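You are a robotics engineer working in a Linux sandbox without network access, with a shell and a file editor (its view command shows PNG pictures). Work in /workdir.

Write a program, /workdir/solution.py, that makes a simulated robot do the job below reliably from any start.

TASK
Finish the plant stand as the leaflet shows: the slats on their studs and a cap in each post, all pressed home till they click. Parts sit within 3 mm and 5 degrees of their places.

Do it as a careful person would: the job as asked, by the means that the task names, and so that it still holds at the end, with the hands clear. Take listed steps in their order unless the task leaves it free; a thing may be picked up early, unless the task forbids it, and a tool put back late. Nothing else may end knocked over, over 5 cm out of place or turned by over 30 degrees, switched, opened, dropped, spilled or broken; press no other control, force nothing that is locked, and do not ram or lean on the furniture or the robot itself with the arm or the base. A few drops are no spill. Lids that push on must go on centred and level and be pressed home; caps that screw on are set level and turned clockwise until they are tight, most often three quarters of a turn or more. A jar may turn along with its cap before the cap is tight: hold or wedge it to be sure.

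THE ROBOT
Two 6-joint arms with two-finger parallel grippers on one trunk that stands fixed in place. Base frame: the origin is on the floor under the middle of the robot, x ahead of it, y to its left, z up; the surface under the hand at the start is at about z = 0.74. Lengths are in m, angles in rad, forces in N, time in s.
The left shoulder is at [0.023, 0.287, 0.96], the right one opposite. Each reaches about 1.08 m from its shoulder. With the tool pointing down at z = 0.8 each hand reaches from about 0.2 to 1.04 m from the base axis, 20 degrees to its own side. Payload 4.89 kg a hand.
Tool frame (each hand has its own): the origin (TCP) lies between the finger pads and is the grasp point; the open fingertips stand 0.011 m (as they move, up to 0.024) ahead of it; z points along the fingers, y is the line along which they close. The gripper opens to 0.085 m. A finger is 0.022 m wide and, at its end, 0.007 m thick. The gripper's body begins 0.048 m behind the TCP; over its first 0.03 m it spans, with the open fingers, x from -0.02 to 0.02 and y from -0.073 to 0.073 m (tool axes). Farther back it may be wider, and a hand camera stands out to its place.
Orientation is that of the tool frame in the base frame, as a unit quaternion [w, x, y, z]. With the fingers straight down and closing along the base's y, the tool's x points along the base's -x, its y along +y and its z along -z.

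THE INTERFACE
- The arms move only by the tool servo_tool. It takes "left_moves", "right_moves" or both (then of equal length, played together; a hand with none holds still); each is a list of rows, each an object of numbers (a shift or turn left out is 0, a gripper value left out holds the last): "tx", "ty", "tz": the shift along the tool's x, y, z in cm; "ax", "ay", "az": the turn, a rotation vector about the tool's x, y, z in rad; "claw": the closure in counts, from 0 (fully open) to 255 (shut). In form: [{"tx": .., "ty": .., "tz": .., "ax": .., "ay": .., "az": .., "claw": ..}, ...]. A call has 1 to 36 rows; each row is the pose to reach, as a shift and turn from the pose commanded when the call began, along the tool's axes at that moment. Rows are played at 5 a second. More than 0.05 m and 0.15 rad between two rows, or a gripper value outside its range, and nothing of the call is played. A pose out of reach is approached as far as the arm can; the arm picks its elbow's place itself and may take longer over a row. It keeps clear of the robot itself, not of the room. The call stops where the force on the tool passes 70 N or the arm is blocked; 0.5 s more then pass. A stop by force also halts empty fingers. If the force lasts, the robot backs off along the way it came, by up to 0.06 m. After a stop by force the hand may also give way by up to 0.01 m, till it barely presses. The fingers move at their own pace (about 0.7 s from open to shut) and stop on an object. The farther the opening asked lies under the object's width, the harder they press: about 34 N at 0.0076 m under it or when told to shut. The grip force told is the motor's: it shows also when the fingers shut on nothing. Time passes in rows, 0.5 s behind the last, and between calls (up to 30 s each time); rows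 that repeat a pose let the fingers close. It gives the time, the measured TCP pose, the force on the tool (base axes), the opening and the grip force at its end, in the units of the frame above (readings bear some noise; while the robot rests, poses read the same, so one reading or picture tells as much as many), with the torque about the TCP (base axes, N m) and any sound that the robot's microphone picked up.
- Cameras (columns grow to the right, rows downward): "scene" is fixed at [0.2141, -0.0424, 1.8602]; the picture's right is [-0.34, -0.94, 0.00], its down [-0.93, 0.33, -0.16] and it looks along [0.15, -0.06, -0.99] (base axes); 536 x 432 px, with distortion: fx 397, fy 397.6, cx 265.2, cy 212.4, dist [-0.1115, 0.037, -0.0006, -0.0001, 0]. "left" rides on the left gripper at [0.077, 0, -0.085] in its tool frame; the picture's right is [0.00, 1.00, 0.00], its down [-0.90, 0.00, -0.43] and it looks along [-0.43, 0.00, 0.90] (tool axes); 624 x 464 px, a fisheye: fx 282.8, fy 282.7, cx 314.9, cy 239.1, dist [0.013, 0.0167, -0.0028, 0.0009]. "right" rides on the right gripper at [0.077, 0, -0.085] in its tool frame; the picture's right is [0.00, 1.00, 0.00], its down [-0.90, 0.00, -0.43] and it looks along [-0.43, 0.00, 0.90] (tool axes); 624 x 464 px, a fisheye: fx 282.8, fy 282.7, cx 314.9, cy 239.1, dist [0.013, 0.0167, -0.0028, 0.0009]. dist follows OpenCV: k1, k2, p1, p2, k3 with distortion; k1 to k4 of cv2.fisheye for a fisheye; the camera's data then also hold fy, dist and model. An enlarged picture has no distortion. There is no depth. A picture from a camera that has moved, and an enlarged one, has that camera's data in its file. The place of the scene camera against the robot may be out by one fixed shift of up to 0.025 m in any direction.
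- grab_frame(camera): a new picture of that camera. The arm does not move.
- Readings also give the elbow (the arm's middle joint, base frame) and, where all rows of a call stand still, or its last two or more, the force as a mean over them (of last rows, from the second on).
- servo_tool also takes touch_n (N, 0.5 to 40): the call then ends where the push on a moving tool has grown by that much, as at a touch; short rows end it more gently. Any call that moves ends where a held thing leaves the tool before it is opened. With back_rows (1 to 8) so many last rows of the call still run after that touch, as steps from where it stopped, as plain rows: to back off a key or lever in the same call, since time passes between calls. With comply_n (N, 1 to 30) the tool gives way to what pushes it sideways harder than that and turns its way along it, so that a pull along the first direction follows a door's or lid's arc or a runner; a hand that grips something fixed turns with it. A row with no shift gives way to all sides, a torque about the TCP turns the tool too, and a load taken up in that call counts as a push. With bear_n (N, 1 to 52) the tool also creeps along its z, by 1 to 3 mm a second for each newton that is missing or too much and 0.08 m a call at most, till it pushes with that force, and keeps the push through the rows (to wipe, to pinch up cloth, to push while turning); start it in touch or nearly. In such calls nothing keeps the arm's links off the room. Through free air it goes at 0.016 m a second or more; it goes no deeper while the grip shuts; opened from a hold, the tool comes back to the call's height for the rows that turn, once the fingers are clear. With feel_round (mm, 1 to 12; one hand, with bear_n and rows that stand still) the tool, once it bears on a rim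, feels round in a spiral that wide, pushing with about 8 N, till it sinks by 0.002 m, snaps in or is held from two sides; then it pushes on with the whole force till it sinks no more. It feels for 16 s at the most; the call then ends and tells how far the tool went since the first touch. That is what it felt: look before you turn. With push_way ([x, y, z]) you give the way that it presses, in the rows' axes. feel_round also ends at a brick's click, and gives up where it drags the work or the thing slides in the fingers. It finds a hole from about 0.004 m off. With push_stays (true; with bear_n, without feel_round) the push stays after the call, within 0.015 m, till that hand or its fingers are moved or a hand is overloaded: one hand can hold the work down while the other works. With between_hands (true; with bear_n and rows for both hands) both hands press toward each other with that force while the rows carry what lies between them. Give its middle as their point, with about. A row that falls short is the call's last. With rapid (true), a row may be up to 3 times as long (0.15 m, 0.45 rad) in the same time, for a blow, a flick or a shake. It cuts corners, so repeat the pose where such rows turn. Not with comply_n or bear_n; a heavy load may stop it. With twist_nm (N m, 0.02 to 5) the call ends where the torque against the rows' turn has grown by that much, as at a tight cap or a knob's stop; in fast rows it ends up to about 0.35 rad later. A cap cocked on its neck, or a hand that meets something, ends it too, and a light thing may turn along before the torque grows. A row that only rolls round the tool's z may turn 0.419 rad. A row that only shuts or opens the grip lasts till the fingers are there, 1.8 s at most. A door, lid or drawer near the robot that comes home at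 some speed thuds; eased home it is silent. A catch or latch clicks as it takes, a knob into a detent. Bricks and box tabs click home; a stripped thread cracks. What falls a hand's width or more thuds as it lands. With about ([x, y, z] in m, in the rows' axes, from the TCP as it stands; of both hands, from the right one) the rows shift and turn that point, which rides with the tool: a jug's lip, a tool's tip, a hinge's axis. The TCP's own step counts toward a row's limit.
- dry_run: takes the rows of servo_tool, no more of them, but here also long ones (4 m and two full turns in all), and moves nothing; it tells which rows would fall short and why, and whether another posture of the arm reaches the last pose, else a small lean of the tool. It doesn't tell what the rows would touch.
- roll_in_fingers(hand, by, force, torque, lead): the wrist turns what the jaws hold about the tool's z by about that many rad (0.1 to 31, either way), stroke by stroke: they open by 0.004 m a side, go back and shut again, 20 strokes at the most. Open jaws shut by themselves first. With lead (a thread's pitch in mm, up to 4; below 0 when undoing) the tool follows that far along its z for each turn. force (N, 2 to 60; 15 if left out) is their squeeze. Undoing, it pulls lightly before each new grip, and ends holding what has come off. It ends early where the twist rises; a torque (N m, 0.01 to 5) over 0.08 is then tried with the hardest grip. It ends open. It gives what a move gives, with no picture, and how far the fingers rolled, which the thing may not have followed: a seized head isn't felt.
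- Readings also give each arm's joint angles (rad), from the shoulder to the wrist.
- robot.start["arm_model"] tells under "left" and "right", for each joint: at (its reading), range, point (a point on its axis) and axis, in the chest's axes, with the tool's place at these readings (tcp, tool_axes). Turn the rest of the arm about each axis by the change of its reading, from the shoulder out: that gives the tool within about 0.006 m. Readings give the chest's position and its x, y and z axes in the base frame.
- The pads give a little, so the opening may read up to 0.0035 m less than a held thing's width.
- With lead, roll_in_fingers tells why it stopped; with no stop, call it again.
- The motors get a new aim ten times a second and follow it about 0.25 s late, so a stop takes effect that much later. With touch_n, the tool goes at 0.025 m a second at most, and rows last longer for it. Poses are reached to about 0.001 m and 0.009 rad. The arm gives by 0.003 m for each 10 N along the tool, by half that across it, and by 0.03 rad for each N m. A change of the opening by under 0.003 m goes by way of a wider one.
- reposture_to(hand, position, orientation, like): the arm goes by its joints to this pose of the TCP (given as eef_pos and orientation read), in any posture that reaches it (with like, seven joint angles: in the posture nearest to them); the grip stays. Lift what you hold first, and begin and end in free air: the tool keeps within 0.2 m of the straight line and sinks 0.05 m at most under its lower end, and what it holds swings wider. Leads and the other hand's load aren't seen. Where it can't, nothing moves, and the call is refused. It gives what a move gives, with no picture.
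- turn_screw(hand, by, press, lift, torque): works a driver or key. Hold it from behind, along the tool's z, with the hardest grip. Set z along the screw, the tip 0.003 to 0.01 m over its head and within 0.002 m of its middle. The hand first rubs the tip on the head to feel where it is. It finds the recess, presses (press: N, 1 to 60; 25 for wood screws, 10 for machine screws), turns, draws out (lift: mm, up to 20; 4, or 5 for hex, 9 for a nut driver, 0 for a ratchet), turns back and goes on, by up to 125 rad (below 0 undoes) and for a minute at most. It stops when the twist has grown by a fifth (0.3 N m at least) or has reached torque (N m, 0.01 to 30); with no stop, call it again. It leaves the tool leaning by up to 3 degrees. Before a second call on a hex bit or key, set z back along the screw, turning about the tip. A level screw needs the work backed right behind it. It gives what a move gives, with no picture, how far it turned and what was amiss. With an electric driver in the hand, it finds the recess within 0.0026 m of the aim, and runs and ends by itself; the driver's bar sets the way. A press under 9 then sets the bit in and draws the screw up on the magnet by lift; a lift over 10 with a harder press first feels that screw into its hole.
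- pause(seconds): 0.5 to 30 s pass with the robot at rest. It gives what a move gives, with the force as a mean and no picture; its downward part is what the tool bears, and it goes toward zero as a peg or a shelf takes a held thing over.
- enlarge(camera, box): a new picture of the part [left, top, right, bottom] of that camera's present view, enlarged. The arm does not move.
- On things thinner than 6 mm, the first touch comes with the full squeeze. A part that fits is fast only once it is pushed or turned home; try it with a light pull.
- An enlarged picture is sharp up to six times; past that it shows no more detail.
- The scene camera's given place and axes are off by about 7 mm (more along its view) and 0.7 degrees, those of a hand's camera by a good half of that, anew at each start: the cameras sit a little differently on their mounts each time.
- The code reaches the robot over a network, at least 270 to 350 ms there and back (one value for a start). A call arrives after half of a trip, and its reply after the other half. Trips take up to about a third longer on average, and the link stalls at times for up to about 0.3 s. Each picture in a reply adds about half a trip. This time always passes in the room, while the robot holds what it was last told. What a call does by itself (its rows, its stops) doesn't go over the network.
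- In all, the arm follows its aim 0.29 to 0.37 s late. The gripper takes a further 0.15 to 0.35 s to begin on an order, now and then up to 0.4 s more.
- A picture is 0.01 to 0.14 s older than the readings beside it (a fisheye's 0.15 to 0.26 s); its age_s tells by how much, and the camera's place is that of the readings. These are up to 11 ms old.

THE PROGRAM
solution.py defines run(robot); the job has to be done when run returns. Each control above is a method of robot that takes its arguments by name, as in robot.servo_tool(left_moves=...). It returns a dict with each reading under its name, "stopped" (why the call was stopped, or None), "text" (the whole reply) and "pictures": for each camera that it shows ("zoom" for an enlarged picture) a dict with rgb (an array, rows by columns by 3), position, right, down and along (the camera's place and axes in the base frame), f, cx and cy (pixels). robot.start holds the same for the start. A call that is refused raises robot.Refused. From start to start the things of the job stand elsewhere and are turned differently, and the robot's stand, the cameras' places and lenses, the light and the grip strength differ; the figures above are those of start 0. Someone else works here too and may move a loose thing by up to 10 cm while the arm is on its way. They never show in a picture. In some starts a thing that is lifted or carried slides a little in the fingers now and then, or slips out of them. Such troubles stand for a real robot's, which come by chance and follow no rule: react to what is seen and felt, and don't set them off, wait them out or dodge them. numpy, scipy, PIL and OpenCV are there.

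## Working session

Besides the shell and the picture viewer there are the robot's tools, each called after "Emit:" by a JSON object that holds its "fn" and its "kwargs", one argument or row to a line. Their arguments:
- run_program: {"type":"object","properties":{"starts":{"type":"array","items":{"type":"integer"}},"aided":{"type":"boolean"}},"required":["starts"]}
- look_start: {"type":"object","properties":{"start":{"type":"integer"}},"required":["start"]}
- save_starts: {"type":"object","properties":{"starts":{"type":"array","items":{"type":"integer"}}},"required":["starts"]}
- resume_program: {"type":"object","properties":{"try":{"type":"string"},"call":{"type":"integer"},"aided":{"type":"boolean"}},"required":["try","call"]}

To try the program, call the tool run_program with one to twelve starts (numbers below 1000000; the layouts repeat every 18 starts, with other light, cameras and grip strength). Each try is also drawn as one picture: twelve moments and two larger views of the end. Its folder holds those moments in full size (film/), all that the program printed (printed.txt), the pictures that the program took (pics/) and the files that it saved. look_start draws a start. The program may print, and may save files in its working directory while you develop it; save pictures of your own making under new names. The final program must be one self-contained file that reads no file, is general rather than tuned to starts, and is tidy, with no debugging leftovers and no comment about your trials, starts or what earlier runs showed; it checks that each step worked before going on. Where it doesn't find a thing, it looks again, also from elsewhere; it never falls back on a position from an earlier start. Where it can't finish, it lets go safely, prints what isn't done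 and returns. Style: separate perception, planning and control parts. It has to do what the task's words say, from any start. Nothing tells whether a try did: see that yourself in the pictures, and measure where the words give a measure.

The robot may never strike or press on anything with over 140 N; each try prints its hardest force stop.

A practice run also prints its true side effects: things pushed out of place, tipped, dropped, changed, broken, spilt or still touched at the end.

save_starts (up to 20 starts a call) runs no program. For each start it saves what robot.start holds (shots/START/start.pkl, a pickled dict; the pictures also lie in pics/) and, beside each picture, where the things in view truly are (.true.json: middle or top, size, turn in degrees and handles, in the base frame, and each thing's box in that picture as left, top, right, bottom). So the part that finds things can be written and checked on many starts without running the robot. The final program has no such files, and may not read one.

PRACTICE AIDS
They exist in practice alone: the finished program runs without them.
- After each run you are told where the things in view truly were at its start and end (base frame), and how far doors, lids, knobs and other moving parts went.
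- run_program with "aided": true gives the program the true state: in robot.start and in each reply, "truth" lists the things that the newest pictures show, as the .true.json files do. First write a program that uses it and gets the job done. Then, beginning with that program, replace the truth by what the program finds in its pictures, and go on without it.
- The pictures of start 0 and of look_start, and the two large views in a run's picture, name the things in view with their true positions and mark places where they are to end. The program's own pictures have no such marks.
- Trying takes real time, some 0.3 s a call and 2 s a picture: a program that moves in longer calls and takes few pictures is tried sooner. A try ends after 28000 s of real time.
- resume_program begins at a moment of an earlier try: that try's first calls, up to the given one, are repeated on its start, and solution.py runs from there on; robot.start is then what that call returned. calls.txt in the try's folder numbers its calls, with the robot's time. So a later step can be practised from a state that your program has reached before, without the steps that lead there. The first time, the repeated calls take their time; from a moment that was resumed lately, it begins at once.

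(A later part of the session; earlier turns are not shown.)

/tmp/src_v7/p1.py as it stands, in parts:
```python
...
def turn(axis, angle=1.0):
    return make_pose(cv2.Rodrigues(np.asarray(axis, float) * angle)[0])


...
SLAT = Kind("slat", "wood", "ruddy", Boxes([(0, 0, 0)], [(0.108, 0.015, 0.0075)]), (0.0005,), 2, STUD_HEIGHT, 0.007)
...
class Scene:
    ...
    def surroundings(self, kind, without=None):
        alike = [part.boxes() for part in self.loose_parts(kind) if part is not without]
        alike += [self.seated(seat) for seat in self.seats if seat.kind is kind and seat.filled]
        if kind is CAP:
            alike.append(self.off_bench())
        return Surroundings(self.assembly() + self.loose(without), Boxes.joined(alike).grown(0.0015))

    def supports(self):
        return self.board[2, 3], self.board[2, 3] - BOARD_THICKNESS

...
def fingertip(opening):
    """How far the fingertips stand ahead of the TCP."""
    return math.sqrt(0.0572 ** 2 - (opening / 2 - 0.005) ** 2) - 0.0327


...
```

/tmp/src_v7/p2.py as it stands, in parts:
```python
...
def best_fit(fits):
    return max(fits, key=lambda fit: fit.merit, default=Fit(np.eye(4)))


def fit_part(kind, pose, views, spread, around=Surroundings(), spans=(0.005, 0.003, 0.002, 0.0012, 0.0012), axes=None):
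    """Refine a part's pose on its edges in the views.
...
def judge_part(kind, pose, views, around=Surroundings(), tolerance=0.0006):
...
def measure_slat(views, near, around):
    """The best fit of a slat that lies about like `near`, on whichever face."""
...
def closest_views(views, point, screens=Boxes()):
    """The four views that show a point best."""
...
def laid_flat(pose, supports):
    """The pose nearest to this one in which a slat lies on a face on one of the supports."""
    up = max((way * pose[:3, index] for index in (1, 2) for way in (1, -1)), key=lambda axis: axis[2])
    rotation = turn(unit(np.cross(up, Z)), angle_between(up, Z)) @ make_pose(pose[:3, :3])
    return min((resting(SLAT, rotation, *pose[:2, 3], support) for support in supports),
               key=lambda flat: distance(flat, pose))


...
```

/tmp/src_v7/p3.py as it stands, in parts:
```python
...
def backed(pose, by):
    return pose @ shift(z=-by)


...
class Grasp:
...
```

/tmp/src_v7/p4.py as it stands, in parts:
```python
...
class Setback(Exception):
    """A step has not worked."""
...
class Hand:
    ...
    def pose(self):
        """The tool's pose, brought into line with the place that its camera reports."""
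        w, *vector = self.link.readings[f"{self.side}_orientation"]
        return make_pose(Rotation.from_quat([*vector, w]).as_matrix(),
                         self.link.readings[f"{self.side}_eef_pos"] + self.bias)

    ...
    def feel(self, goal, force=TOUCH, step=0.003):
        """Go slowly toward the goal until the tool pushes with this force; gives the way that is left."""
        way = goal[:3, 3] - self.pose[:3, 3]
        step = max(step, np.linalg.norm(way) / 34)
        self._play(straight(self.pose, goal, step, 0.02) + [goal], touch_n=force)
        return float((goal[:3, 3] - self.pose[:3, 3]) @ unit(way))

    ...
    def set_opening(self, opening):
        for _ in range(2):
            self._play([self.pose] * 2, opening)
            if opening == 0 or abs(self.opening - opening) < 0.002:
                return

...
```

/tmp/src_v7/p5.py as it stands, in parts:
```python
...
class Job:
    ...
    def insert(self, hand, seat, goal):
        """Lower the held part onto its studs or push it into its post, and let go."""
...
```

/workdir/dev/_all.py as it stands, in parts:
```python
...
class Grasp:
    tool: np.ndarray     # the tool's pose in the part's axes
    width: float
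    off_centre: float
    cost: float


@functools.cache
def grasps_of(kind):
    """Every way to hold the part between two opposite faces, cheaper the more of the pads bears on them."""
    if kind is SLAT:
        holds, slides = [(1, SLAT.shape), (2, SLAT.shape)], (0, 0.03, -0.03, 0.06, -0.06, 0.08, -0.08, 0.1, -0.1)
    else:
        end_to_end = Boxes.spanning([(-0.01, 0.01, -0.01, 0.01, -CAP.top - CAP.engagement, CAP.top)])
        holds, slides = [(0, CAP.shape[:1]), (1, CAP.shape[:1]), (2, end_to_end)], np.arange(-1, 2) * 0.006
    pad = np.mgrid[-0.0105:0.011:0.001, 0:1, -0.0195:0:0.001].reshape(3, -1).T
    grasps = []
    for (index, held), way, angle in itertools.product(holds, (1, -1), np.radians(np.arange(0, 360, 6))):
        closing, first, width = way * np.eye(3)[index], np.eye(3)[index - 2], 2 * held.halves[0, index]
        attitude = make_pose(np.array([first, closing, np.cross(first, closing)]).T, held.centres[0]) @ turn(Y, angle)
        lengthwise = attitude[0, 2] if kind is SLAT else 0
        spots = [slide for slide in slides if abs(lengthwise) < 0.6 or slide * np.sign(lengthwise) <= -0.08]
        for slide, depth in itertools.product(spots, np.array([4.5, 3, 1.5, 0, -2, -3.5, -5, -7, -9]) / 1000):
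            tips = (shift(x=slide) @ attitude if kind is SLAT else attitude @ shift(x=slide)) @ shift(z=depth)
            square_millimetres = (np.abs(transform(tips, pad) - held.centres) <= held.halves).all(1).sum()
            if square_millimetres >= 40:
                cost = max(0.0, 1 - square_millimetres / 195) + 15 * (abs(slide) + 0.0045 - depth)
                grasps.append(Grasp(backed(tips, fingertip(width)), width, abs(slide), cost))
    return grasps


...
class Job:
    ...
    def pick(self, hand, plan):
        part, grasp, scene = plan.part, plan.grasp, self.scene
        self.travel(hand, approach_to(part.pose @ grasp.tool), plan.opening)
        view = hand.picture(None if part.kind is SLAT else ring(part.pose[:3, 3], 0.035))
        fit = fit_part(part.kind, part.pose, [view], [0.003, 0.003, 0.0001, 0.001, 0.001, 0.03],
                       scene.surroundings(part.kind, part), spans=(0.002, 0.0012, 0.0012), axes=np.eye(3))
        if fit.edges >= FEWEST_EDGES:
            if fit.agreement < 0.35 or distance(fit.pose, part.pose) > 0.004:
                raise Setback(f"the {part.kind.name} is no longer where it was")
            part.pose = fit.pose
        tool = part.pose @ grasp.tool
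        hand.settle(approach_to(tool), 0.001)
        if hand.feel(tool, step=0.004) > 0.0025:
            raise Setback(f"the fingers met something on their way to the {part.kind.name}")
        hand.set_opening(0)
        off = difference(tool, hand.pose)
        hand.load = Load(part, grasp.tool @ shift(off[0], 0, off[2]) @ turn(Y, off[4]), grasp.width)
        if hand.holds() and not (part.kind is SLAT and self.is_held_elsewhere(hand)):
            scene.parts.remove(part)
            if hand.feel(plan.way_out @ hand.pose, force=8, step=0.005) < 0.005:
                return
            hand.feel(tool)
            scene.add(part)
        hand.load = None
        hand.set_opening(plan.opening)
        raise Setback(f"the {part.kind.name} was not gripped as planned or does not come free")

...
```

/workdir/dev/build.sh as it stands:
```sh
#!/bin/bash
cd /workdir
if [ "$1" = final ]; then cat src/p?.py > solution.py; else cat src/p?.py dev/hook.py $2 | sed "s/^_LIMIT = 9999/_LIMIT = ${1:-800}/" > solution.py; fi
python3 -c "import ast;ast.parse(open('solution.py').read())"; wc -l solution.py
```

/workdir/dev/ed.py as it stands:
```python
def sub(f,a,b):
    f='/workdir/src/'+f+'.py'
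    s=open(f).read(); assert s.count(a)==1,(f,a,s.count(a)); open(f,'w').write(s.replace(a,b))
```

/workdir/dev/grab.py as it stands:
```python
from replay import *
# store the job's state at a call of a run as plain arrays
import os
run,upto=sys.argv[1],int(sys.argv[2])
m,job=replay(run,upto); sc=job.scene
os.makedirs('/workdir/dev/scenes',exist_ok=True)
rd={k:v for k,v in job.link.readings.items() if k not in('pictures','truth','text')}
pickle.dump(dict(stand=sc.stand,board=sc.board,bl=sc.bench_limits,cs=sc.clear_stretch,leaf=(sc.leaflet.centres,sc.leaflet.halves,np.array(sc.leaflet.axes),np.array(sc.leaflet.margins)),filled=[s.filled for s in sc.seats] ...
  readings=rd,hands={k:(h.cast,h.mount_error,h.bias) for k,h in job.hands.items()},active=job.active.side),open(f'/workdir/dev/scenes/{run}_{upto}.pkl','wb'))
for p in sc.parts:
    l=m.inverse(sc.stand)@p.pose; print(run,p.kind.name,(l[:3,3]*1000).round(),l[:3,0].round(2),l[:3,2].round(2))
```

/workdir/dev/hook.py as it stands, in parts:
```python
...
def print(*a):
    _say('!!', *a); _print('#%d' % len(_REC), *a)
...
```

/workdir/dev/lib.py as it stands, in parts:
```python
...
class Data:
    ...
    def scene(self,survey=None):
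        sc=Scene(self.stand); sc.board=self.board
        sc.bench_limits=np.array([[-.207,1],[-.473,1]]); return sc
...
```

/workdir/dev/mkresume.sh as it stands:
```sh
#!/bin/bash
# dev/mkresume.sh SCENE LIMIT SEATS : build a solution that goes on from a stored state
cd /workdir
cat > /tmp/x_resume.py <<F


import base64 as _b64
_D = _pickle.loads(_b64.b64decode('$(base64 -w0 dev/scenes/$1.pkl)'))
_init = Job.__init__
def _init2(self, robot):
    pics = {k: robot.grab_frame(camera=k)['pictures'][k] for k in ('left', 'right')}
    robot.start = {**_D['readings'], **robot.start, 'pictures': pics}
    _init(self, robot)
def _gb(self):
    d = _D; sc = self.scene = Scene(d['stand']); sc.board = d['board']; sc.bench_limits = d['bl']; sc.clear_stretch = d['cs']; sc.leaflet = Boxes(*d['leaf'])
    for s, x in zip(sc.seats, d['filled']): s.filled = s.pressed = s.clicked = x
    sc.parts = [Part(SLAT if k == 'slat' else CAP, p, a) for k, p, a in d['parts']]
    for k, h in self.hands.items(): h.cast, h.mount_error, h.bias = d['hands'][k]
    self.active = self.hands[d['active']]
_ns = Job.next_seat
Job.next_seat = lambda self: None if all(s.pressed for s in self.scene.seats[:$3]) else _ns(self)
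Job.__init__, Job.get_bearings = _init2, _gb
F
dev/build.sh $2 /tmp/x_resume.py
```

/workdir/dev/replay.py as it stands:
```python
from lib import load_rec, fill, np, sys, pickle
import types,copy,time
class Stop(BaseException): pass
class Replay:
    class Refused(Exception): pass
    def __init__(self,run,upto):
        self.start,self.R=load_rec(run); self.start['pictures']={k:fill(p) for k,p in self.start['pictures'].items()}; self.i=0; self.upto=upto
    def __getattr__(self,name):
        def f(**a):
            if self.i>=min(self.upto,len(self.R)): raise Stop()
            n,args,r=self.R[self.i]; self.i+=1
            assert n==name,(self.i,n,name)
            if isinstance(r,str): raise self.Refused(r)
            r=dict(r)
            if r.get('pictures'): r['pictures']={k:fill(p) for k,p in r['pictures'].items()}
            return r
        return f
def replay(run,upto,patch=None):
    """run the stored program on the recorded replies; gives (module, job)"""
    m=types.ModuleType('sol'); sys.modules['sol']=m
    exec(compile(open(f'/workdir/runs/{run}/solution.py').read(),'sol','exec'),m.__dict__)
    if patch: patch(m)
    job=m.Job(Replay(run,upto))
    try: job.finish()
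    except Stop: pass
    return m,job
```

View /tmp/a.png

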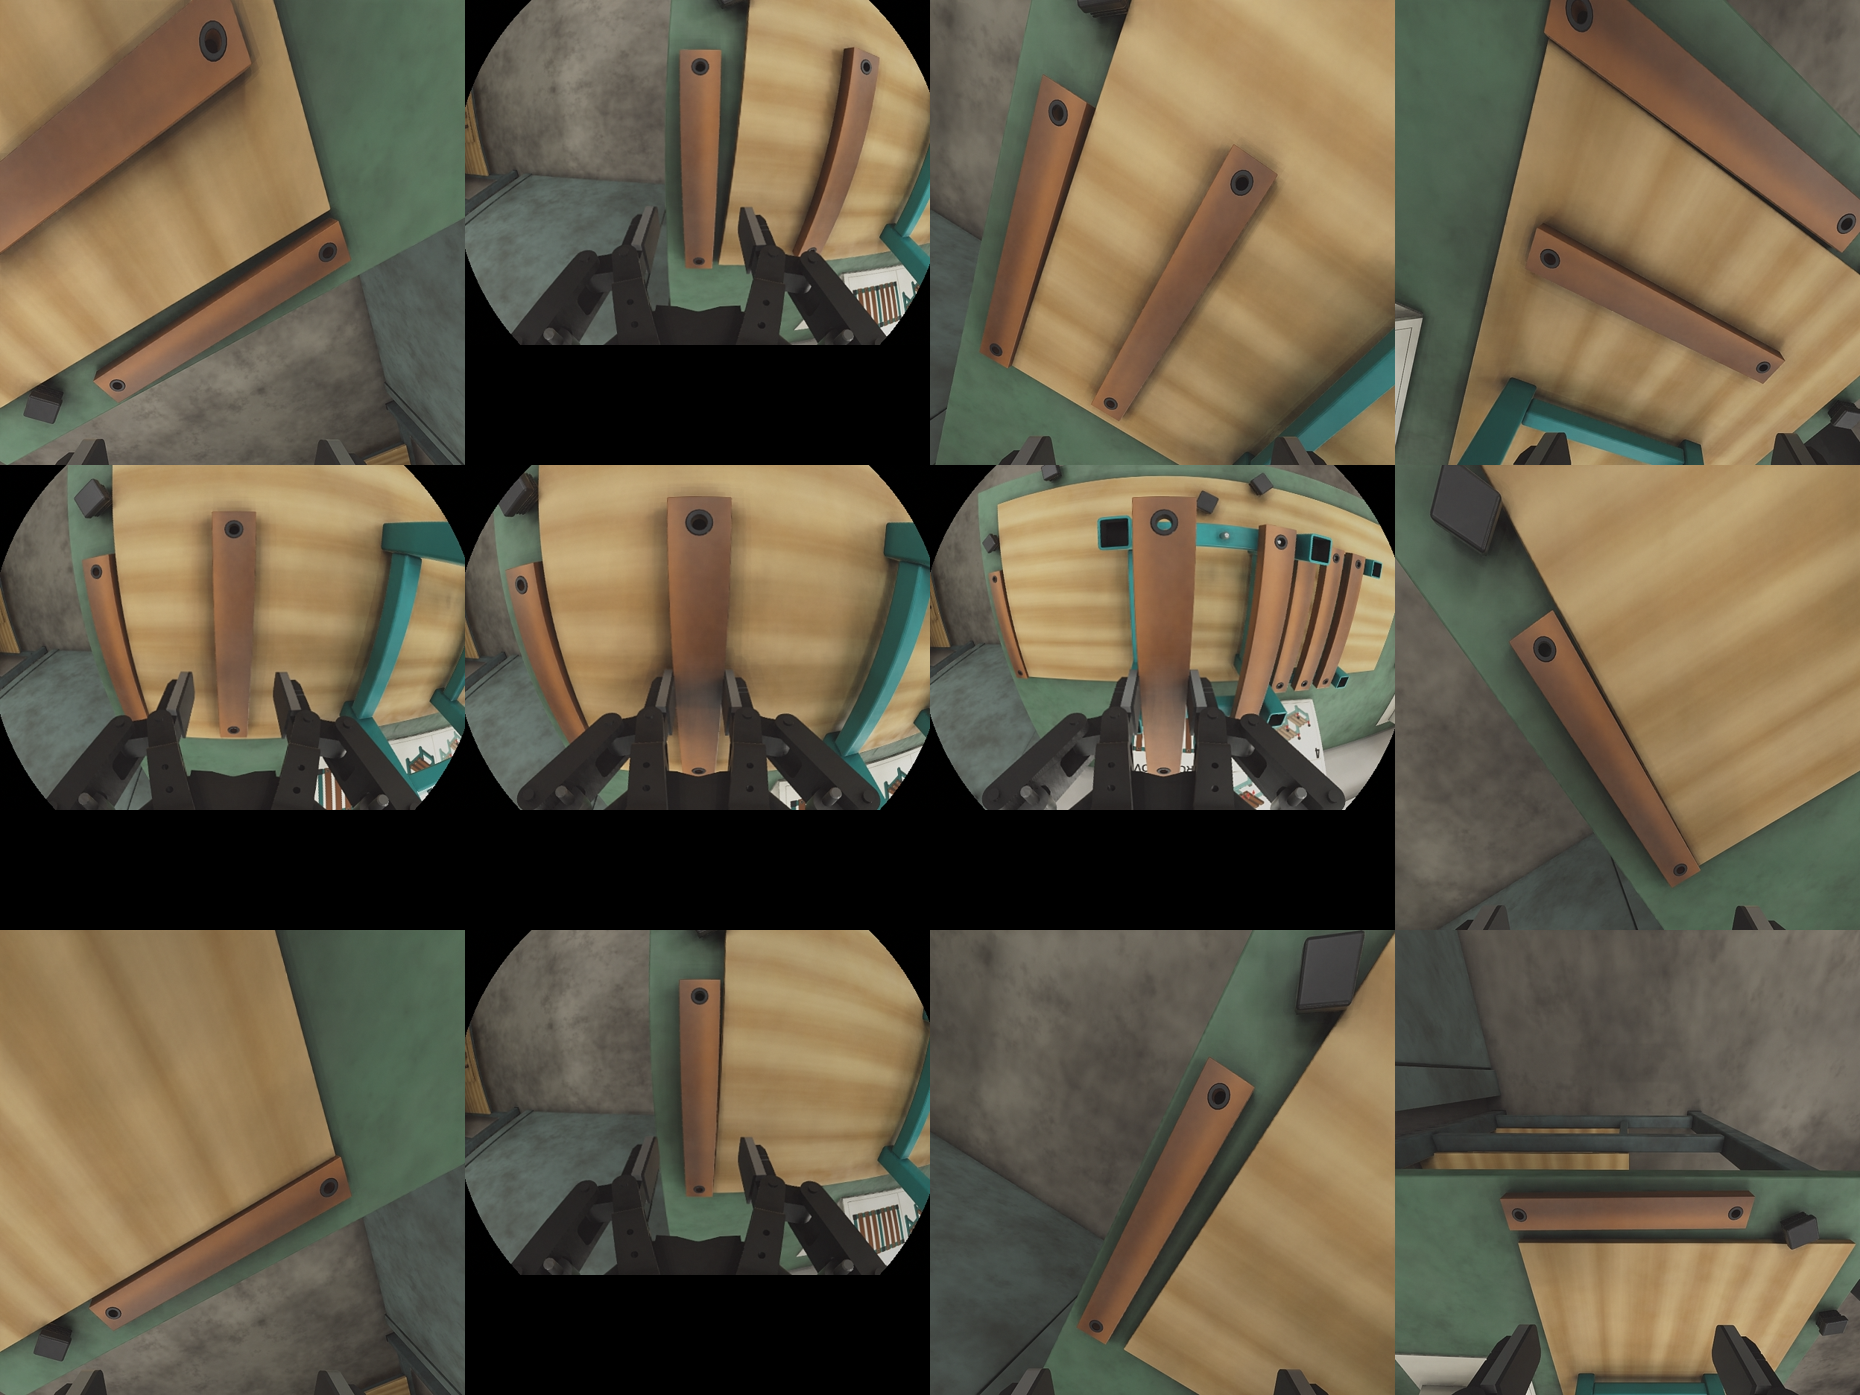

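```bash
cd /workdir; grep -n "^def \|^class " src/p2.py | tr '\n' ' '; echo; sed -n '/^def fit_part/,/^def measure_held/p' src/p2.py
```

```text
12:def ramp(values, zero, one): 16:def chroma(rgb): 22:def colour_cast(picture): 29:def colour_maps(rgb, cast): 52:class View: 94:class Sheet: 130:def correlate(image, template): 134:def peak(scores): 139:def footprint(boxes, half, cell): 144:def across(origin, points, tangents, outward): 150:def find_edges(view, points, normals, colour, span): 178:def search_stand(views, around, half, cell, yaws): 198:def find_stand(views): 206:class Sighting: 214:def sight_posts(view, stand, posts, hidden_by=Boxes(), stray=0.02): 247:def misfit(sighting, stand, camera): 252:def fit_stand(sightings, stand): 264:def calibrate(sightings, stand): 281:def relocate_stand(scene, views, trusted=0.012): 294:def best_cover(sheet, evidence, inside, outside=Boxes()): 306:def find_board(views, stand): 313:def find_leaflet(views, scene): 321:def find_bench_limits(views, board): 338:def outline(kind, pose, origin): 365:def rings(pose, origin): 375:def visible_edges(kind, pose, view, around, span): 389:class Fit: 401:def best_fit(fits): 405:def fit_part(kind, pose, views, spread, around=Surroundings(), spans=(0.005, 0.003, 0.002, 0.0012, 0.0012), axes=None): 428:def judge_part(kind, pose, views, around=Surroundings(), tolerance=0.0006): 441:def contrast_template(shape, rim): 447:def spot_slats(sheet, wood, seen, threshold=0.45): 467:def spot_caps(sheet, black, seen, threshold=0.4): 483:def cap_rotations(askew): 492:def search_cap(views, near, supports, around, rotations, stray=0.015): 512:def fit_cap(pose, views, around, askew): 517:def measure_cap(views, near, supports, around, askew=False): 529:def measure_slat(views, near, around): 546:def closest_views(views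, point, screens=Boxes()): 555:def laid_flat(pose, supports): 563:def measure_part(scene, part, views): 578:def admit(scene, part): 587:def update_parts(scene, views, centre, half_x, half_y): 612:def has_dropped_in(scene, seat, views): 620:def carve(scene, kind, views, centre, half=0.22, cell=0.004): 635:def trace_slat(evidence, places): 650:def find_fallen(scene, kind, views, centre): 676:def measure_held(kind, expected, tool, view, width): 
def fit_part(kind, pose, views, spread, around=Surroundings(), spans=(0.005, 0.003, 0.002, 0.0012, 0.0012), axes=None):
    """Refine a part's pose on its edges in the views.

    `spread` is how far the pose may be off: three shifts and three turns along `axes` (the part's own by default).
    """
    start = pose
    axes = pose[:3, :3] if axes is None else axes
    for span in spans:
        matches = [match[1:] for view in views for match in visible_edges(kind, pose, view, around, span)]
        if not matches:
            return Fit(pose)
        points, normals, offsets, found = (np.concatenate(field) for field in zip(*matches))
        rows = np.hstack([normals @ axes, np.cross(points - pose[:3, 3], normals) @ axes])[found]
        drift = np.concatenate([(pose - start)[:3, 3] @ axes, rotation_vector(pose[:3, :3] @ start[:3, :3].T) @ axes])
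        prior, step = (0.0005 / np.asarray(spread)) ** 2, np.zeros(6)
        for tolerance in (span, span / 2, span / 4, span / 4):
            weights = 1 / (1 + ((offsets[found] - rows @ step) / tolerance) ** 2) ** 2
            step = np.linalg.solve((rows.T * weights) @ rows + np.diag(prior),
                                   (rows.T * weights) @ offsets[found] - prior * drift)
        pose = make_pose(turn(axes @ step[3:])[:3, :3] @ pose[:3, :3], pose[:3, 3] + axes @ step[:3])
    return judge_part(kind, pose, views, around)


def judge_part(kind, pose, views, around=Surroundings(), tolerance=0.0006):
    strays, on_ring = [], []
    for view in views:
        pixel = np.linalg.norm(view.origin - pose[:3, 3]) / view.focal[0]
        for is_ring, _, _, offsets, found in visible_edges(kind, pose, view, around, 2 * tolerance + pixel):
            strays.extend(np.where(found, np.abs(offsets) / (tolerance + pixel / 2), 1))
            on_ring += [is_ring] * len(found)
    strays, on_ring = np.array(strays), np.array(on_ring, bool)
    hits = strays < 1
    return Fit(pose, hits.sum() / max(len(hits), 2 * FEWEST_EDGES), hits[on_ring].sum() / max(on_ring.sum(), 8),
               len(hits), strays[hits].sum() / max(hits.sum(), 1))


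def contrast_template(shape, rim):
    """Scores 1 where a colour fills the shape and stays off a rim that many cells wide."""
    around = cv2.dilate(shape, cv2.getStructuringElement(cv2.MORPH_ELLIPSE, (2 * rim + 1,) * 2)) - shape
    return shape / shape.sum(), around / around.sum()


def spot_slats(sheet, wood, seen, threshold=0.45):
    """Slats in a mosaic, best first, as (score, level pose)."""
    yaws = np.radians(np.arange(0, 180, 3))
    evidence = np.where(seen > 0, wood, 0.35).astype(np.float32)
    shapes = [footprint(SLAT.shape.at(turn(Z, yaw)), 0.125, sheet.cell) for yaw in yaws]
    scores, found = np.empty((len(yaws), *evidence.shape), np.float32), []
    for score, (inside, around) in zip(scores, (contrast_template(shape, 4) for shape in shapes)):
        score[:] = correlate(evidence, inside - 0.35 * around)
    while len(found) < 9:
        index, row, column = np.unravel_index(scores.argmax(), scores.shape)
        if scores[index, row, column] < threshold:
            break
        pose = make_pose(sheet.pose[:3, :3], sheet.point(column, row)) @ turn(Z, yaws[index])
        found.append((float(scores[index, row, column]), pose))
        taken = sheet.shadow(pose[:3, 3] + 100 * Z, SLAT.shape.at(pose))
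        for score, shape in zip(scores, shapes):
            score[correlate(taken, shape / shape.sum()) > 0.2] = 0
    return found


def spot_caps(sheet, black, seen, threshold=0.4):
    """Black lumps of a cap's size in a mosaic, best first, as (score, pose without a turn)."""
    reach = np.hypot(*np.mgrid[-15:16, -15:16]) * sheet.cell
    inside, beside = (mask.astype(np.float32) / mask.sum() for mask in (reach < 0.011, abs(reach - 0.025) < 0.004))
    scores = correlate(np.where(seen > 0, black, 0.2).astype(np.float32), inside - 0.9 * beside)
    found = []
    while len(found) < 12:
        score, column, row = peak(scores)
        if score < threshold:
            break
        found.append((score, shift(*sheet.point(column, row))))
        cv2.circle(scores, (column, row), round(0.022 / sheet.cell), 0, -1)
    return found


@functools.cache
def cap_rotations(askew):
    """The rotations in which a cap rests on a level support (upright, upside down, on its side), or all of them."""
    if not askew:
        return [turn(Z, math.radians(yaw)) @ turn(Y, roll)
                for roll, whole in ((0, 90), (math.pi, 90), (CAP_LYING, 360)) for yaw in range(0, whole, 10)]
    return [turn(Z, 2.4 * index) @ turn(Y, math.acos(height)) @ turn(Z, spin)
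            for index, height in enumerate(np.linspace(-0.99, 0.99, 70)) for spin in np.radians((0, 22, 45, 68))]


def search_cap(views, near, supports, around, rotations, stray=0.015):
    """Poses of a cap within `stray` of a point, best first, by its silhouette in the views."""
    cell, guesses = 0.001, []
    for support in supports:
        middle = shift(near[0], near[1], support + 0.013)
        sheet, stencil = Sheet(middle, stray + 0.036, stray + 0.036, cell), Sheet(middle, 0.036, 0.036, cell)
        layers = [sheet.lay(view, ["black"], around) for view in views]
        for rotation in rotations:
            pose = resting(CAP, rotation, *(near + 0.0065 * rotation[:3, 2])[:2], support)
            scores = 0
            for view, (black, seen) in zip(views, layers):
                inside, beside = contrast_template(stencil.shadow(view.origin, CAP.shape.grown(-0.0004).at(pose)), 3)
                scores = scores + cv2.matchTemplate((black + 0.4 * (1 - seen)).astype(np.float32),
                                                    inside - 0.5 * beside, cv2.TM_CCORR) / len(views)
            away = np.hypot(*(np.indices(scores.shape) - len(scores) // 2)) * cell
            score, column, row = peak(scores - 2 * np.maximum(away - 0.008, 0).astype(np.float32))
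            guesses.append((score, shift(*(np.array([column, row]) - len(scores) // 2) * cell) @ pose))
    return sorted(guesses, key=lambda guess: -guess[0])


def fit_cap(pose, views, around, askew):
    spread = [0.004, 0.004, 0.004, 0.3, 0.3, 0.3] if askew else [0.004, 0.004, 0.0002, 0.002, 0.002, 0.2]
    return fit_part(CAP, pose, views, spread, around, (0.003, 0.002, 0.002, 0.0012, 0.0012), axes=np.eye(3))


def measure_cap(views, near, supports, around, askew=False):
    """The best fit of a cap near a point, with its lowest point at one of the supports' heights."""
    guesses = search_cap(views, near, supports, around, cap_rotations(askew))
    tried = []
    for score, pose in guesses:
        if score < max(0.3, guesses[0][0] - 0.15) or len(tried) == (16 if askew else 8):
            break
        if all(turn_between(pose, alike) > 0.45 for other in tried for alike in CAP.alike(other)):
            tried.append(pose)
    return best_fit([fit_cap(pose, views, around, askew) for pose in tried])


def measure_slat(views, near, around):
    """The best fit of a slat that lies about like `near`, on whichever face."""
    def fitted(pose):
        return fit_part(SLAT, pose, views, [0.01, 0.01, 0.01, 0.2, 0.05, 0.05], around,
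                        (0.008, 0.005, 0.003, 0.002, 0.0012, 0.0012))

    fits = []
    for roll in np.radians((0, 25, -25, 90, 55, -55)):
        fit = fitted(near @ turn(X, roll))
        if fit.ring_agreement < 0.3:
            fit = best_fit([fit, fitted(fit.pose @ turn(X, math.pi))])
        fits.append(fit)
        if fit.agreement > 0.85 and fit.ring_agreement > 0.7:
            break
    return best_fit(fits)


def closest_views(views, point, screens=Boxes()):
    """The four views that show a point best."""
    def grain(view):
        hidden = (view.blind + screens).crossed_by(view.origin, point[None])[0]
        return (1 + 3 * hidden) * np.linalg.norm(view.origin - point) / view.focal[0]

    return sorted((view for view in views if view.contains(view.project(point), border=8)), key=grain)[:4]


def laid_flat(pose, supports):
    """The pose nearest to this one in which a slat lies on a face on one of the supports."""
    up = max((way * pose[:3, index] for index in (1, 2) for way in (1, -1)), key=lambda axis: axis[2])
    rotation = turn(unit(np.cross(up, Z)), angle_between(up, Z)) @ make_pose(pose[:3, :3])
    return min((resting(SLAT, rotation, *pose[:2, 3], support) for support in supports),
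               key=lambda flat: distance(flat, pose))


def measure_part(scene, part, views):
    """The fit of a loose part that is about where it is thought to be: lying level, unless it clearly does not."""
    around, point = scene.surroundings(part.kind, without=part), part.boxes().centres.mean(0)
    views = closest_views(views, point, around.screens)
    if not views:
        return Fit(part.pose)
    if part.kind is SLAT:
        askew = measure_slat(views, part.pose, around)
        level = best_fit(fit_part(SLAT, laid_flat(pose, scene.supports()), views, [0.004, 0.004, 3e-4, 1e-3, 1e-3, 0.1],
                                  around, (0.002, 0.0012, 0.0012), axes=np.eye(3)) for pose in (part.pose, askew.pose))
        return level if level.agreement > 0.8 * askew.agreement else askew
    level, askew = measure_cap(views, point, scene.supports(), around), fit_cap(part.pose, views, around, askew=True)
    return level if level.agreement > 0.65 * askew.agreement else askew


def admit(scene, part):
    """Add a newly seen part to the scene, unless something else takes up its place or nothing holds it up."""
    others = scene.loose() + scene.assembly() + scene.leaflet.asking(0) + WALL.at(scene.board) + TRUNK
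    supports = others + STUDS.at(scene.stand) + (BOARD + BENCH).at(scene.board)
    if part.boxes().gap_to(others) > -0.006 and part.boxes().gap_to(supports) < 0.011:
        scene.add(part)
    return part in scene.parts


def update_parts(scene, views, centre, half_x, half_y):
    """In a region of the bench: measure the known parts anew, forget those that are gone and add new ones."""
    sheet = Sheet(make_pose(scene.board[:3, :3], (*centre[:2], scene.board[2, 3] + 0.006)), half_x, half_y, 0.002)
    for part in sorted(scene.parts, key=lambda part: distance(part.pose, sheet.pose)):
        if (np.abs(transform(inverse(sheet.pose), part.pose[:3, 3])[:2]) < (half_x, half_y)).all():
            fit = measure_part(scene, part, views)
            if fit.agreement > PLAUSIBLE:
                scene.parts.remove(part)
                part.pose, part.agreement = fit.pose, fit.agreement
                scene.add(part)
            elif judge_part(part.kind, part.pose, views, scene.surroundings(part.kind, part)).edges >= FEWEST_EDGES:
                scene.parts.remove(part)
    for kind, spot in (SLAT, spot_slats), (CAP, spot_caps):
        around = scene.surroundings(kind)
        around.screens = around.screens.grown(0.004)
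        for score, pose in spot(sheet, *sheet.mosaic(views, [kind.colour], around)):
            part = Part(kind, resting(kind, make_pose(pose[:3, :3]), *pose[:2, 3], scene.board[2, 3]))
            if part.boxes().gap_to(scene.loose()) > -0.016:
                fit = measure_part(scene, part, views)
                if fit.agreement > PLAUSIBLE:
                    admit(scene, Part(kind, fit.pose, fit.agreement))
                elif score > 0.7:
                    admit(scene, part)


def has_dropped_in(scene, seat, views):
    """Whether the views show a part in a seat that is thought to be empty."""
    pose = shift(z=0.002) @ scene.stand @ seat.place
    fit = fit_part(seat.kind, pose, closest_views(views, pose[:3, 3]), [0.0005, 0.0005, 0.002, 0.02, 0.02, 0.005],
                   scene.surroundings(seat.kind), (0.003, 0.002, 0.0012, 0.0012))
    return fit.agreement > PLAUSIBLE and distance(fit.pose, pose) < 0.005


def carve(scene, kind, views, centre, half=0.22, cell=0.004):
    """For a block of space over the bench: how well the views agree on the kind's colour in each cell.

    Also gives the matrix that takes a cell's indices to its place.
    """
    around = scene.surroundings(kind)
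    around.screens = around.screens.grown(0.002)
    floor = make_pose(scene.board[:3, :3], (*centre[:2], min(scene.supports())))
    sheets = [Sheet(floor @ shift(z=cell * level), half, half, cell) for level in range(round(0.2 / cell))]
    layers = (sheet.mosaic(views, [kind.colour], around) for sheet in sheets)
    evidence = np.array([(colour - 0.5) * count / (count + 2) for colour, count in layers]).T
    places = make_pose(floor[:3, :3] * cell, sheets[0].point(0, 0))
    return ndimage.gaussian_filter(evidence, 0.007 / cell, mode="constant", cval=-0.2), places


def trace_slat(evidence, places):
    """The pose, but for its roll, of the line of a slat's length that runs through the best cells."""
    reach = round(SLAT.shape.halves[0, 0] / np.linalg.norm(places[:3, 0]))
    strong = np.argwhere(evidence >= min(0.4 * evidence.max(), evidence.max()))
    first, second = strong[np.random.default_rng(0).integers(len(strong), size=(2, 6000))]
    ways = unit(second - first + 0.001 * X)
    lines = first[:, None] + ways[:, None] * np.arange(-2 * reach, 2 * reach + 1)[:, None]
    values = ndimage.map_coordinates(evidence, lines.transpose(2, 0, 1), order=1, cval=-0.2)
    scores = ndimage.uniform_filter1d(values, 2 * reach + 1, axis=1, mode="constant", cval=-0.2)
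    line, step = np.unravel_index(scores.argmax(), scores.shape)
    along = unit(places[:3, :3] @ ways[line])
    side = unit(np.cross(Z + 0.001 * Y, along))
    return make_pose(np.array([along, side, np.cross(along, side)]).T, transform(places, lines[line, step]))


def find_fallen(scene, kind, views, centre):
    """Look near a point for a part that may lean on something or lie on the stand; gives what is new to the scene."""
    doubtful, found = [part for part in scene.parts if part.agreement == 0], []
    scene.parts = [part for part in scene.parts if part.agreement > 0]
    evidence, places = carve(scene, kind, views, centre)
    cells, around = transform(places, np.moveaxis(np.indices(evidence.shape), 0, -1)), scene.surroundings(kind)
    for _ in range(3):
        if found or evidence.max() < 0.02:
            break
        if kind is SLAT:
            guess = trace_slat(evidence, places)
            fit = best_fit([measure_slat(closest_views(views, guess[:3, 3]), guess @ shift(x=slide), around)
                            for slide in (0, 0.014, -0.014)])
        else:
            guess = shift(*cells.reshape(-1, 3)[evidence.argmax()])
            fit = measure_cap(closest_views(views, guess[:3, 3]), guess[:3, 3],
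                              guess[2, 3] - np.array([0.009, 0.014, 0.019]), around, askew=True)
        part = Part(kind, fit.pose, fit.agreement)
        if part.agreement > PLAUSIBLE and admit(scene, part):
            found.append(part)
        evidence[(np.abs(transform(inverse(guess), cells)) < kind.shape.halves[0] + 0.01).all(-1)] = -0.2
    for part in doubtful:
        admit(scene, part)
    return found


def measure_held(kind, expected, tool, view, width):
```

```bash
cd /workdir; sed -n '/^def outline/,/^def fit_part/p' src/p2.py; sed -n '/^def measure_held/,$p' src/p2.py; cat > /tmp/t3.py <<'E'
import sys; sys.path.insert(0,'/workdir/dev')
from replay import *
def patch(m):
    f=m.measure_part
    def g(scene,part,views):
        r=f(scene,part,views)
        if len(m._REC)==215 and part.kind is m.SLAT:
            around=scene.surroundings(part.kind,without=part); V=m.closest_views(views,part.pose[:3,3],around.screens)
            pickle.dump(([(v.pose) for v in V],part.pose,r.pose),open('/tmp/t3.pkl','wb'))
            def show(n,x): print('FIT',n,round(x.agreement,2),round(x.ring_agreement,2),x.edges,round(x.stray,2) if hasattr(x,'stray') else '',(x.pose[:3,3]*1000).round(1),x.pose[:3,2].round(2))
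            show('res',r); show('askew',m.measure_slat(V,part.pose,around))
            up=r.pose@m.turn(m.X,np.pi)
            show('flipped',m.judge_part(m.SLAT,up,V,around))
            for roll in (0,25,-25,90):
                show(roll,m.fit_part(m.SLAT,part.pose@m.turn(m.X,np.radians(roll)),V,[0.01, 0.01, 0.01, 0.2, 0.05, 0.05], around,(0.008, 0.005, 0.003, 0.002, 0.0012, 0.0012)))
        return r
    m.measure_part=g
m,job=replay('024_start73',215,patch)
E
python3 /tmp/t3.py 2>&1 | grep "FIT\|Error"
```

```text
def outline(kind, pose, origin):
    """Points and outward normals of the part's silhouette, seen from the origin."""
    points, normals = [], []
    eye = transform(inverse(pose), origin)
    for index, (centre, half, radius) in enumerate(zip(kind.shape.centres, kind.shape.halves, kind.rounding)):
        core, own, steps, corners = half - radius, [], [], {}
        for along, first, second in ((0, 1, 2), (1, 2, 0), (2, 0, 1)):
            for a, b in itertools.product((-1, 1), repeat=2):
                if (a * (eye - centre)[first] > core[first]) == (b * (eye - centre)[second] > core[second]):
                    continue
                way, outward = np.eye(3)[along], a * np.eye(3)[first] + b * np.eye(3)[second]
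                count = int(np.clip(core[along] / 0.0006, 4, 30))
                own.append(centre + core * (outward + np.linspace(-0.95, 0.95, count)[:, None] * way))
                steps.append(across(eye, own[-1], way, outward))
                for end in (-1, 1):
                    corners.setdefault(tuple(outward + end * way), []).append(steps[-1][0])
        for signs, (before, after) in corners.items() if radius > 0.0015 else ():
            own.append(np.tile(centre + core * signs, (3, 1)))
            steps.append(unit(np.linspace(before, after, 5)[1:-1]))
        steps = np.concatenate(steps)
        own = np.concatenate(own) + radius * steps
        free = ~kind.shape[np.arange(len(kind.shape)) != index].crossed_by(eye, own + 0.0002 * steps, beyond=9)
        points.append(own[free])
        normals.append(steps[free])
    return transform(pose, np.concatenate(points)), np.concatenate(normals) @ pose[:3, :3].T


def rings(pose, origin):
    """Points and outward normals of the two black rings on a slat's top, seen from the origin."""
    angles = np.tile(np.linspace(0, 2 * math.pi, 24, endpoint=False), 2)
    spokes = np.stack([np.cos(angles), np.sin(angles), 0 * angles], 1)
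    points = transform(pose, RING_RADIUS * spokes + np.repeat([X, -X], 24, axis=0) * HALF_SPAN + SLAT.top * Z)
    spokes = spokes @ pose[:3, :3].T
    facing = unit(origin - points) @ pose[:3, 2] > 0.25
    return points[facing], across(origin, points, np.cross(pose[:3, 2], spokes), spokes)[facing]


def visible_edges(kind, pose, view, around, span):
    """For each contour of the part that the view should show: (is it a ring, points, normals, offsets, found)."""
    contours = [(False, around.blocking(view.origin), *outline(kind, pose, view.origin))]
    if kind is SLAT:
        points, normals = rings(pose, view.origin)
        contours.append((True, around.screens, points, -normals))
    for is_ring, screens, points, normals in contours:
        clear = view.contains(view.project(points), border=4) & ~(view.blind + screens).crossed_by(view.origin, points)
        if clear.sum() >= 3:
            points, normals = points[clear], normals[clear]
            yield is_ring, points, normals, *find_edges(view, points, normals, kind.tint, span)


@dataclass
class Fit:
    pose: np.ndarray
    agreement: float = 0.0     # share of the expected edges that are where the pose puts them
    ring_agreement: float = 0.0
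    edges: int = 0
    stray: float = 1.0         # how far off those edges are on average, as a share of what is tolerated

    @property
    def merit(self):
        return self.agreement * (1 - 0.5 * self.stray) + 0.2 * self.ring_agreement


def best_fit(fits):
    return max(fits, key=lambda fit: fit.merit, default=Fit(np.eye(4)))


def fit_part(kind, pose, views, spread, around=Surroundings(), spans=(0.005, 0.003, 0.002, 0.0012, 0.0012), axes=None):
def measure_held(kind, expected, tool, view, width):
    """The fit of a part in the fingers: about where it is expected, unless it has clearly slid or turned."""
    view, hand = copy.copy(view), blind_spots(width, 0.0004).at(tool)
    view.blind, around = Boxes(), Surroundings(hand if kind is SLAT else Boxes(), hand)

    def fitted(slide, pitch, freedom):
        start = tool @ turn(Y, pitch) @ inverse(tool) @ shift(*slide) @ expected
        spread = [0.004, 0.0007, 0.0007 * freedom, 0.005, 0.008 * (freedom if kind is SLAT else 1), 0.01]
        return fit_part(kind, start, [view], spread, around, (0.003, 0.002, 0.0012, 0.0008, 0.0008), tool[:3, :3])

    slides = np.array([(0, 0), (5, 0), (-5, 0), (0, 7), (0, -7), (10, 0), (-10, 0), (-6, 7), (6, -7)]) / 1000
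    kept, moved = fitted((0, 0, 0), 0, 1), best_fit(fitted(tool[:3, [0, 2]] @ slide, 0, 8) for slide in slides)
    if kind is SLAT and moved.merit < 0.88:
        starts = itertools.product(np.arange(-13, 14) * 0.008, (0, 0.1, -0.1, 0.2, -0.2, 0.32, -0.32))
        moved = max(moved, *(fitted(slide * expected[:3, 0], pitch, 8) for slide, pitch in starts),
                    key=lambda fit: fit.merit * math.sqrt(fit.edges))
    change = difference(tool, moved.pose @ inverse(expected) @ tool)
    lead_needed = 0.02 if abs(change[2]) > 0.0025 or abs(change[4]) > 0.03 else 0.1
    return moved if moved.merit > kept.merit + lead_needed else kept
FIT res 1.0 0.0 260 0.2 [ 864.5 -451.8  747.4] [-0. -0. -1.]
FIT askew 0.7 0.0 260 0.2 [ 864.7 -452.2  748.4] [-0.   0.7 -0.7]
FIT flipped 1.0 1.0 356 0.2 [ 864.5 -451.8  747.4] [0. 0. 1.]
FIT 0 0.22 0.26 356 0.37 [ 864.3 -433.4  745.5] [0.  0.3 1. ]
FIT 25 0.22 0.26 356 0.37 [ 864.3 -433.3  745.6] [0.  0.2 1. ]
FIT -25 0.22 0.26 356 0.35 [ 864.3 -433.3  745.3] [0.  0.3 1. ]
FIT 90 0.36 0.27 308 0.21 [ 864.4 -446.2  747. ] [ 0.  -1.   0.2]
FIT res 1.0 0.0 260 0.2 [ 864.5 -451.8  747.4] [-0. -0. -1.]
FIT askew 0.7 0.0 260 0.2 [ 864.7 -452.2  748.4] [-0.   0.7 -0.7]
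FIT flipped 1.0 1.0 356 0.2 [ 864.5 -451.8  747.4] [0. 0. 1.]
FIT 0 0.22 0.26 356 0.37 [ 864.3 -433.4  745.5] [0.  0.3 1. ]
FIT 25 0.22 0.26 356 0.37 [ 864.3 -433.3  745.6] [0.  0.2 1. ]
FIT -25 0.22 0.26 356 0.35 [ 864.3 -433.3  745.3] [0.  0.3 1. ]
FIT 90 0.36 0.27 308 0.21 [ 864.4 -446.2  747. ] [ 0.  -1.   0.2]
```

```bash
cd /workdir; python3 - <<'E'
import sys; sys.path.insert(0,'/workdir/dev')
from ed import sub
sub('p2','''        level = best_fit(fit_part(SLAT, laid_flat(pose, scene.supports()), views, [0.004, 0.004, 3e-4, 1e-3, 1e-3, 0.1],
                                  around, (0.002, 0.0012, 0.0012), axes=np.eye(3)) for pose in (part.pose, askew.pose))
''','''        flat = [laid_flat(pose, scene.supports()) @ turn(X, roll)
                for pose in (part.pose, askew.pose) for roll in (0, math.pi)]
        level = best_fit(fit_part(SLAT, pose, views, [0.004, 0.004, 3e-4, 1e-3, 1e-3, 0.1], around,
                                  (0.002, 0.0012, 0.0012), axes=np.eye(3)) for pose in flat)
''')
sub('p3','''    off_centre: float
    cost: float
''','''    off_centre: float
    shallow: bool        # so little of the pads bears that they are to go as deep as they can
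    cost: float
''')
sub('p3','''                grasps.append(Grasp(backed(tips, fingertip(width)), width, abs(slide), cost))
''','''                shallow = kind is SLAT and square_millimetres < 135 and depth < 0
                grasps.append(Grasp(backed(tips, fingertip(width)), width, abs(slide), shallow, cost))
''')
sub('p5','''            raise Setback(f"the fingers met something on their way to the {part.kind.name}")
        hand.set_opening(0)
        off =''','''            raise Setback(f"the fingers met something on their way to the {part.kind.name}")
        if grasp.shallow:
            hand.feel(backed(tool, -0.003), force=3, step=0.001)
        hand.set_opening(0)
        off =''')
E
cat > /tmp/t4.py <<'E'
import sys; sys.path.insert(0,'/workdir/dev')
from replay import *
E
python3 dev/grab.py 024_start73 167 | grep slat; python3 dev/grab.py 024_start73 204 | grep slat; sed -i 's/SEATS/SEATS/' dev/mkresume.sh; dev/mkresume.sh 024_start73_204 200 6
```

```text
024_start73 slat [  34. -438.   -3.] [1.  0.1 0. ] [-0.  0.  1.]
024_start73 slat [   9. -310.    7.] [ 1. -0. -0.] [ 0. -0.  1.]
#173 high slat 2: the slat was not gripped as planned or does not come free
024_start73 slat [  33. -427.   -3.] [1. 0. 0.] [-0. -0.  1.]
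2327 solution.py
```

Emit:
{"fn": "resume_program", "kwargs": {
  "try": "024_start73",
  "call": 204,
  "aided": true
}}

```text
start 73: the program ran to its end; ended at 569 s after 31 calls; force stops 0; side effects: none; picture: runs/025_start73/film.png
truly, at the start (base frame, m): wooden slat middle [0.852, 0.214, 0.757], turned 94.0 degrees; wooden slat middle [0.84, 0.3, 0.757], turned -90.0 degrees; wooden slat middle [0.73, 0.365, 0.757], turned -94.0 degrees; wooden slat middle [0.84, -0.255, 0.757], turned -90.0 degrees; wooden slat middle [0.84, -0.32, 0.757], turned -90.0 degrees; wooden slat middle [0.864, -0.448, 0.747], turned -87.0 degrees; square tube cap middle [0.644, -0.011, 0.761], turned 131.0 degrees; square tube cap middle [0.804, 0.44, 0.751], turned -47.0 degrees; square tube cap middle [0.627, 0.432, 0.751], turned 162.0 degrees; square tube cap middle [0.682, -0.089, 0.761], turned -24.0 degrees; square tube cap middle [0.613, -0.309, 0.751], turned 14.0 degrees; square tube cap middle [0.705, -0.436, 0.751], turned 31.0 degrees
truly, at the end (base frame, m): wooden slat middle [0.83, 0.028, 0.823], turned 90.0 degrees; wooden slat middle [0.83, 0.075, 0.823], turned -90.0 degrees; wooden slat middle [0.83, 0.122, 0.823], turned -90.0 degrees; wooden slat middle [0.83, -0.048, 0.883], turned -90.0 degrees; wooden slat middle [0.83, -0.142, 0.883], turned -90.0 degrees; wooden slat middle [0.83, -0.095, 0.883], turned -90.0 degrees; square tube cap middle [0.644, -0.011, 0.761], turned 131.0 degrees; square tube cap middle [0.804, 0.44, 0.751], turned -47.0 degrees; square tube cap middle [0.627, 0.432, 0.751], turned 162.0 degrees; square tube cap middle [0.682, -0.089, 0.761], turned -24.0 degrees; square tube cap middle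 [0.613, -0.309, 0.751], turned 14.0 degrees; square tube cap middle [0.705, -0.436, 0.751], turned 31.0 degrees
truly, parts that move: fittings carton right bottom flap turns from 90 (shut) to 0 (open) degrees: -0 at the start, -0 to -0 on the way, -0 at the end; fittings carton right wall turns from 90 (shut) to 0 (open) degrees: 2 at the start, 2 to 2 on the way, 2 at the end; fittings carton back bottom flap turns from 90 (shut) to 0 (open) degrees: 0 at the start, 0 to 0 on the way, 0 at the end
#29 Not mounted: cap 1, cap 2, cap 3, cap 4, cap 5, cap 6
calls 29
```

```bash
cd /workdir; grep "plan_\|!!\|heard\|feel\|set_open\|measure_held" runs/025_start73/log.txt | cut -c1-150 | awk '!s[$0]++' | head -20; cp -r src /tmp/src_v8; dev/build.sh 1500
```

```text
#4 plan_transfer === high slat 3 right seat lean0/0 open52 cost0.96 
#8 feel   F5 left1.2 off[ 0.4 -0.2  1.2] f[ 0.4  0.7 -0.8] 
#9 feel   F3 left-0.9 off[ 0.   0.8 -0.8] f[0.  0.  0.1] 
#10 set_opening   0.0 -> 29.8 f[-0.9 -0.1  1.9] 
#11 measure_held ag0.84/1.00 n103 d[-0.3  0.2 -0.2 -0.1 -5.2 -2.8] err[ 0.5  0.5 -0.5] yaw1/-89 tilt1/0 
#12 feel   F8 left0.9 off[-0.8  0.6 -0.9] f[-0.5 -0.5 -0.3] 
#15 measure_held ag0.94/1.00 n105 d[-0.4 -0.2 -0.1  0.1 -2.2 -0.5] err[ 0.9  0.3 -0.1] yaw-0/-90 tilt0/0 
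#20 feel   F5 left0.0 off[-0.6 -0.3  0.1] f[ 0.2  0.  -1.4] 
#21 set_opening   34.2 -> 34.3 f[ 0.7 -0.6  0. ] 
#25 feel   F5 left0.1 off[-0.1 -0.1  0.1] f[0.6 0.  1. ] 
      #26 559.8 ['heard: snap']
#26 feel   F20 left16.8 off[ 0.2 -0.1 16.8] f[-0.6 -0.5  3. ] 
!! Not mounted: cap 1, cap 2, cap 3, cap 4, cap 5, cap 6
2309 solution.py
```

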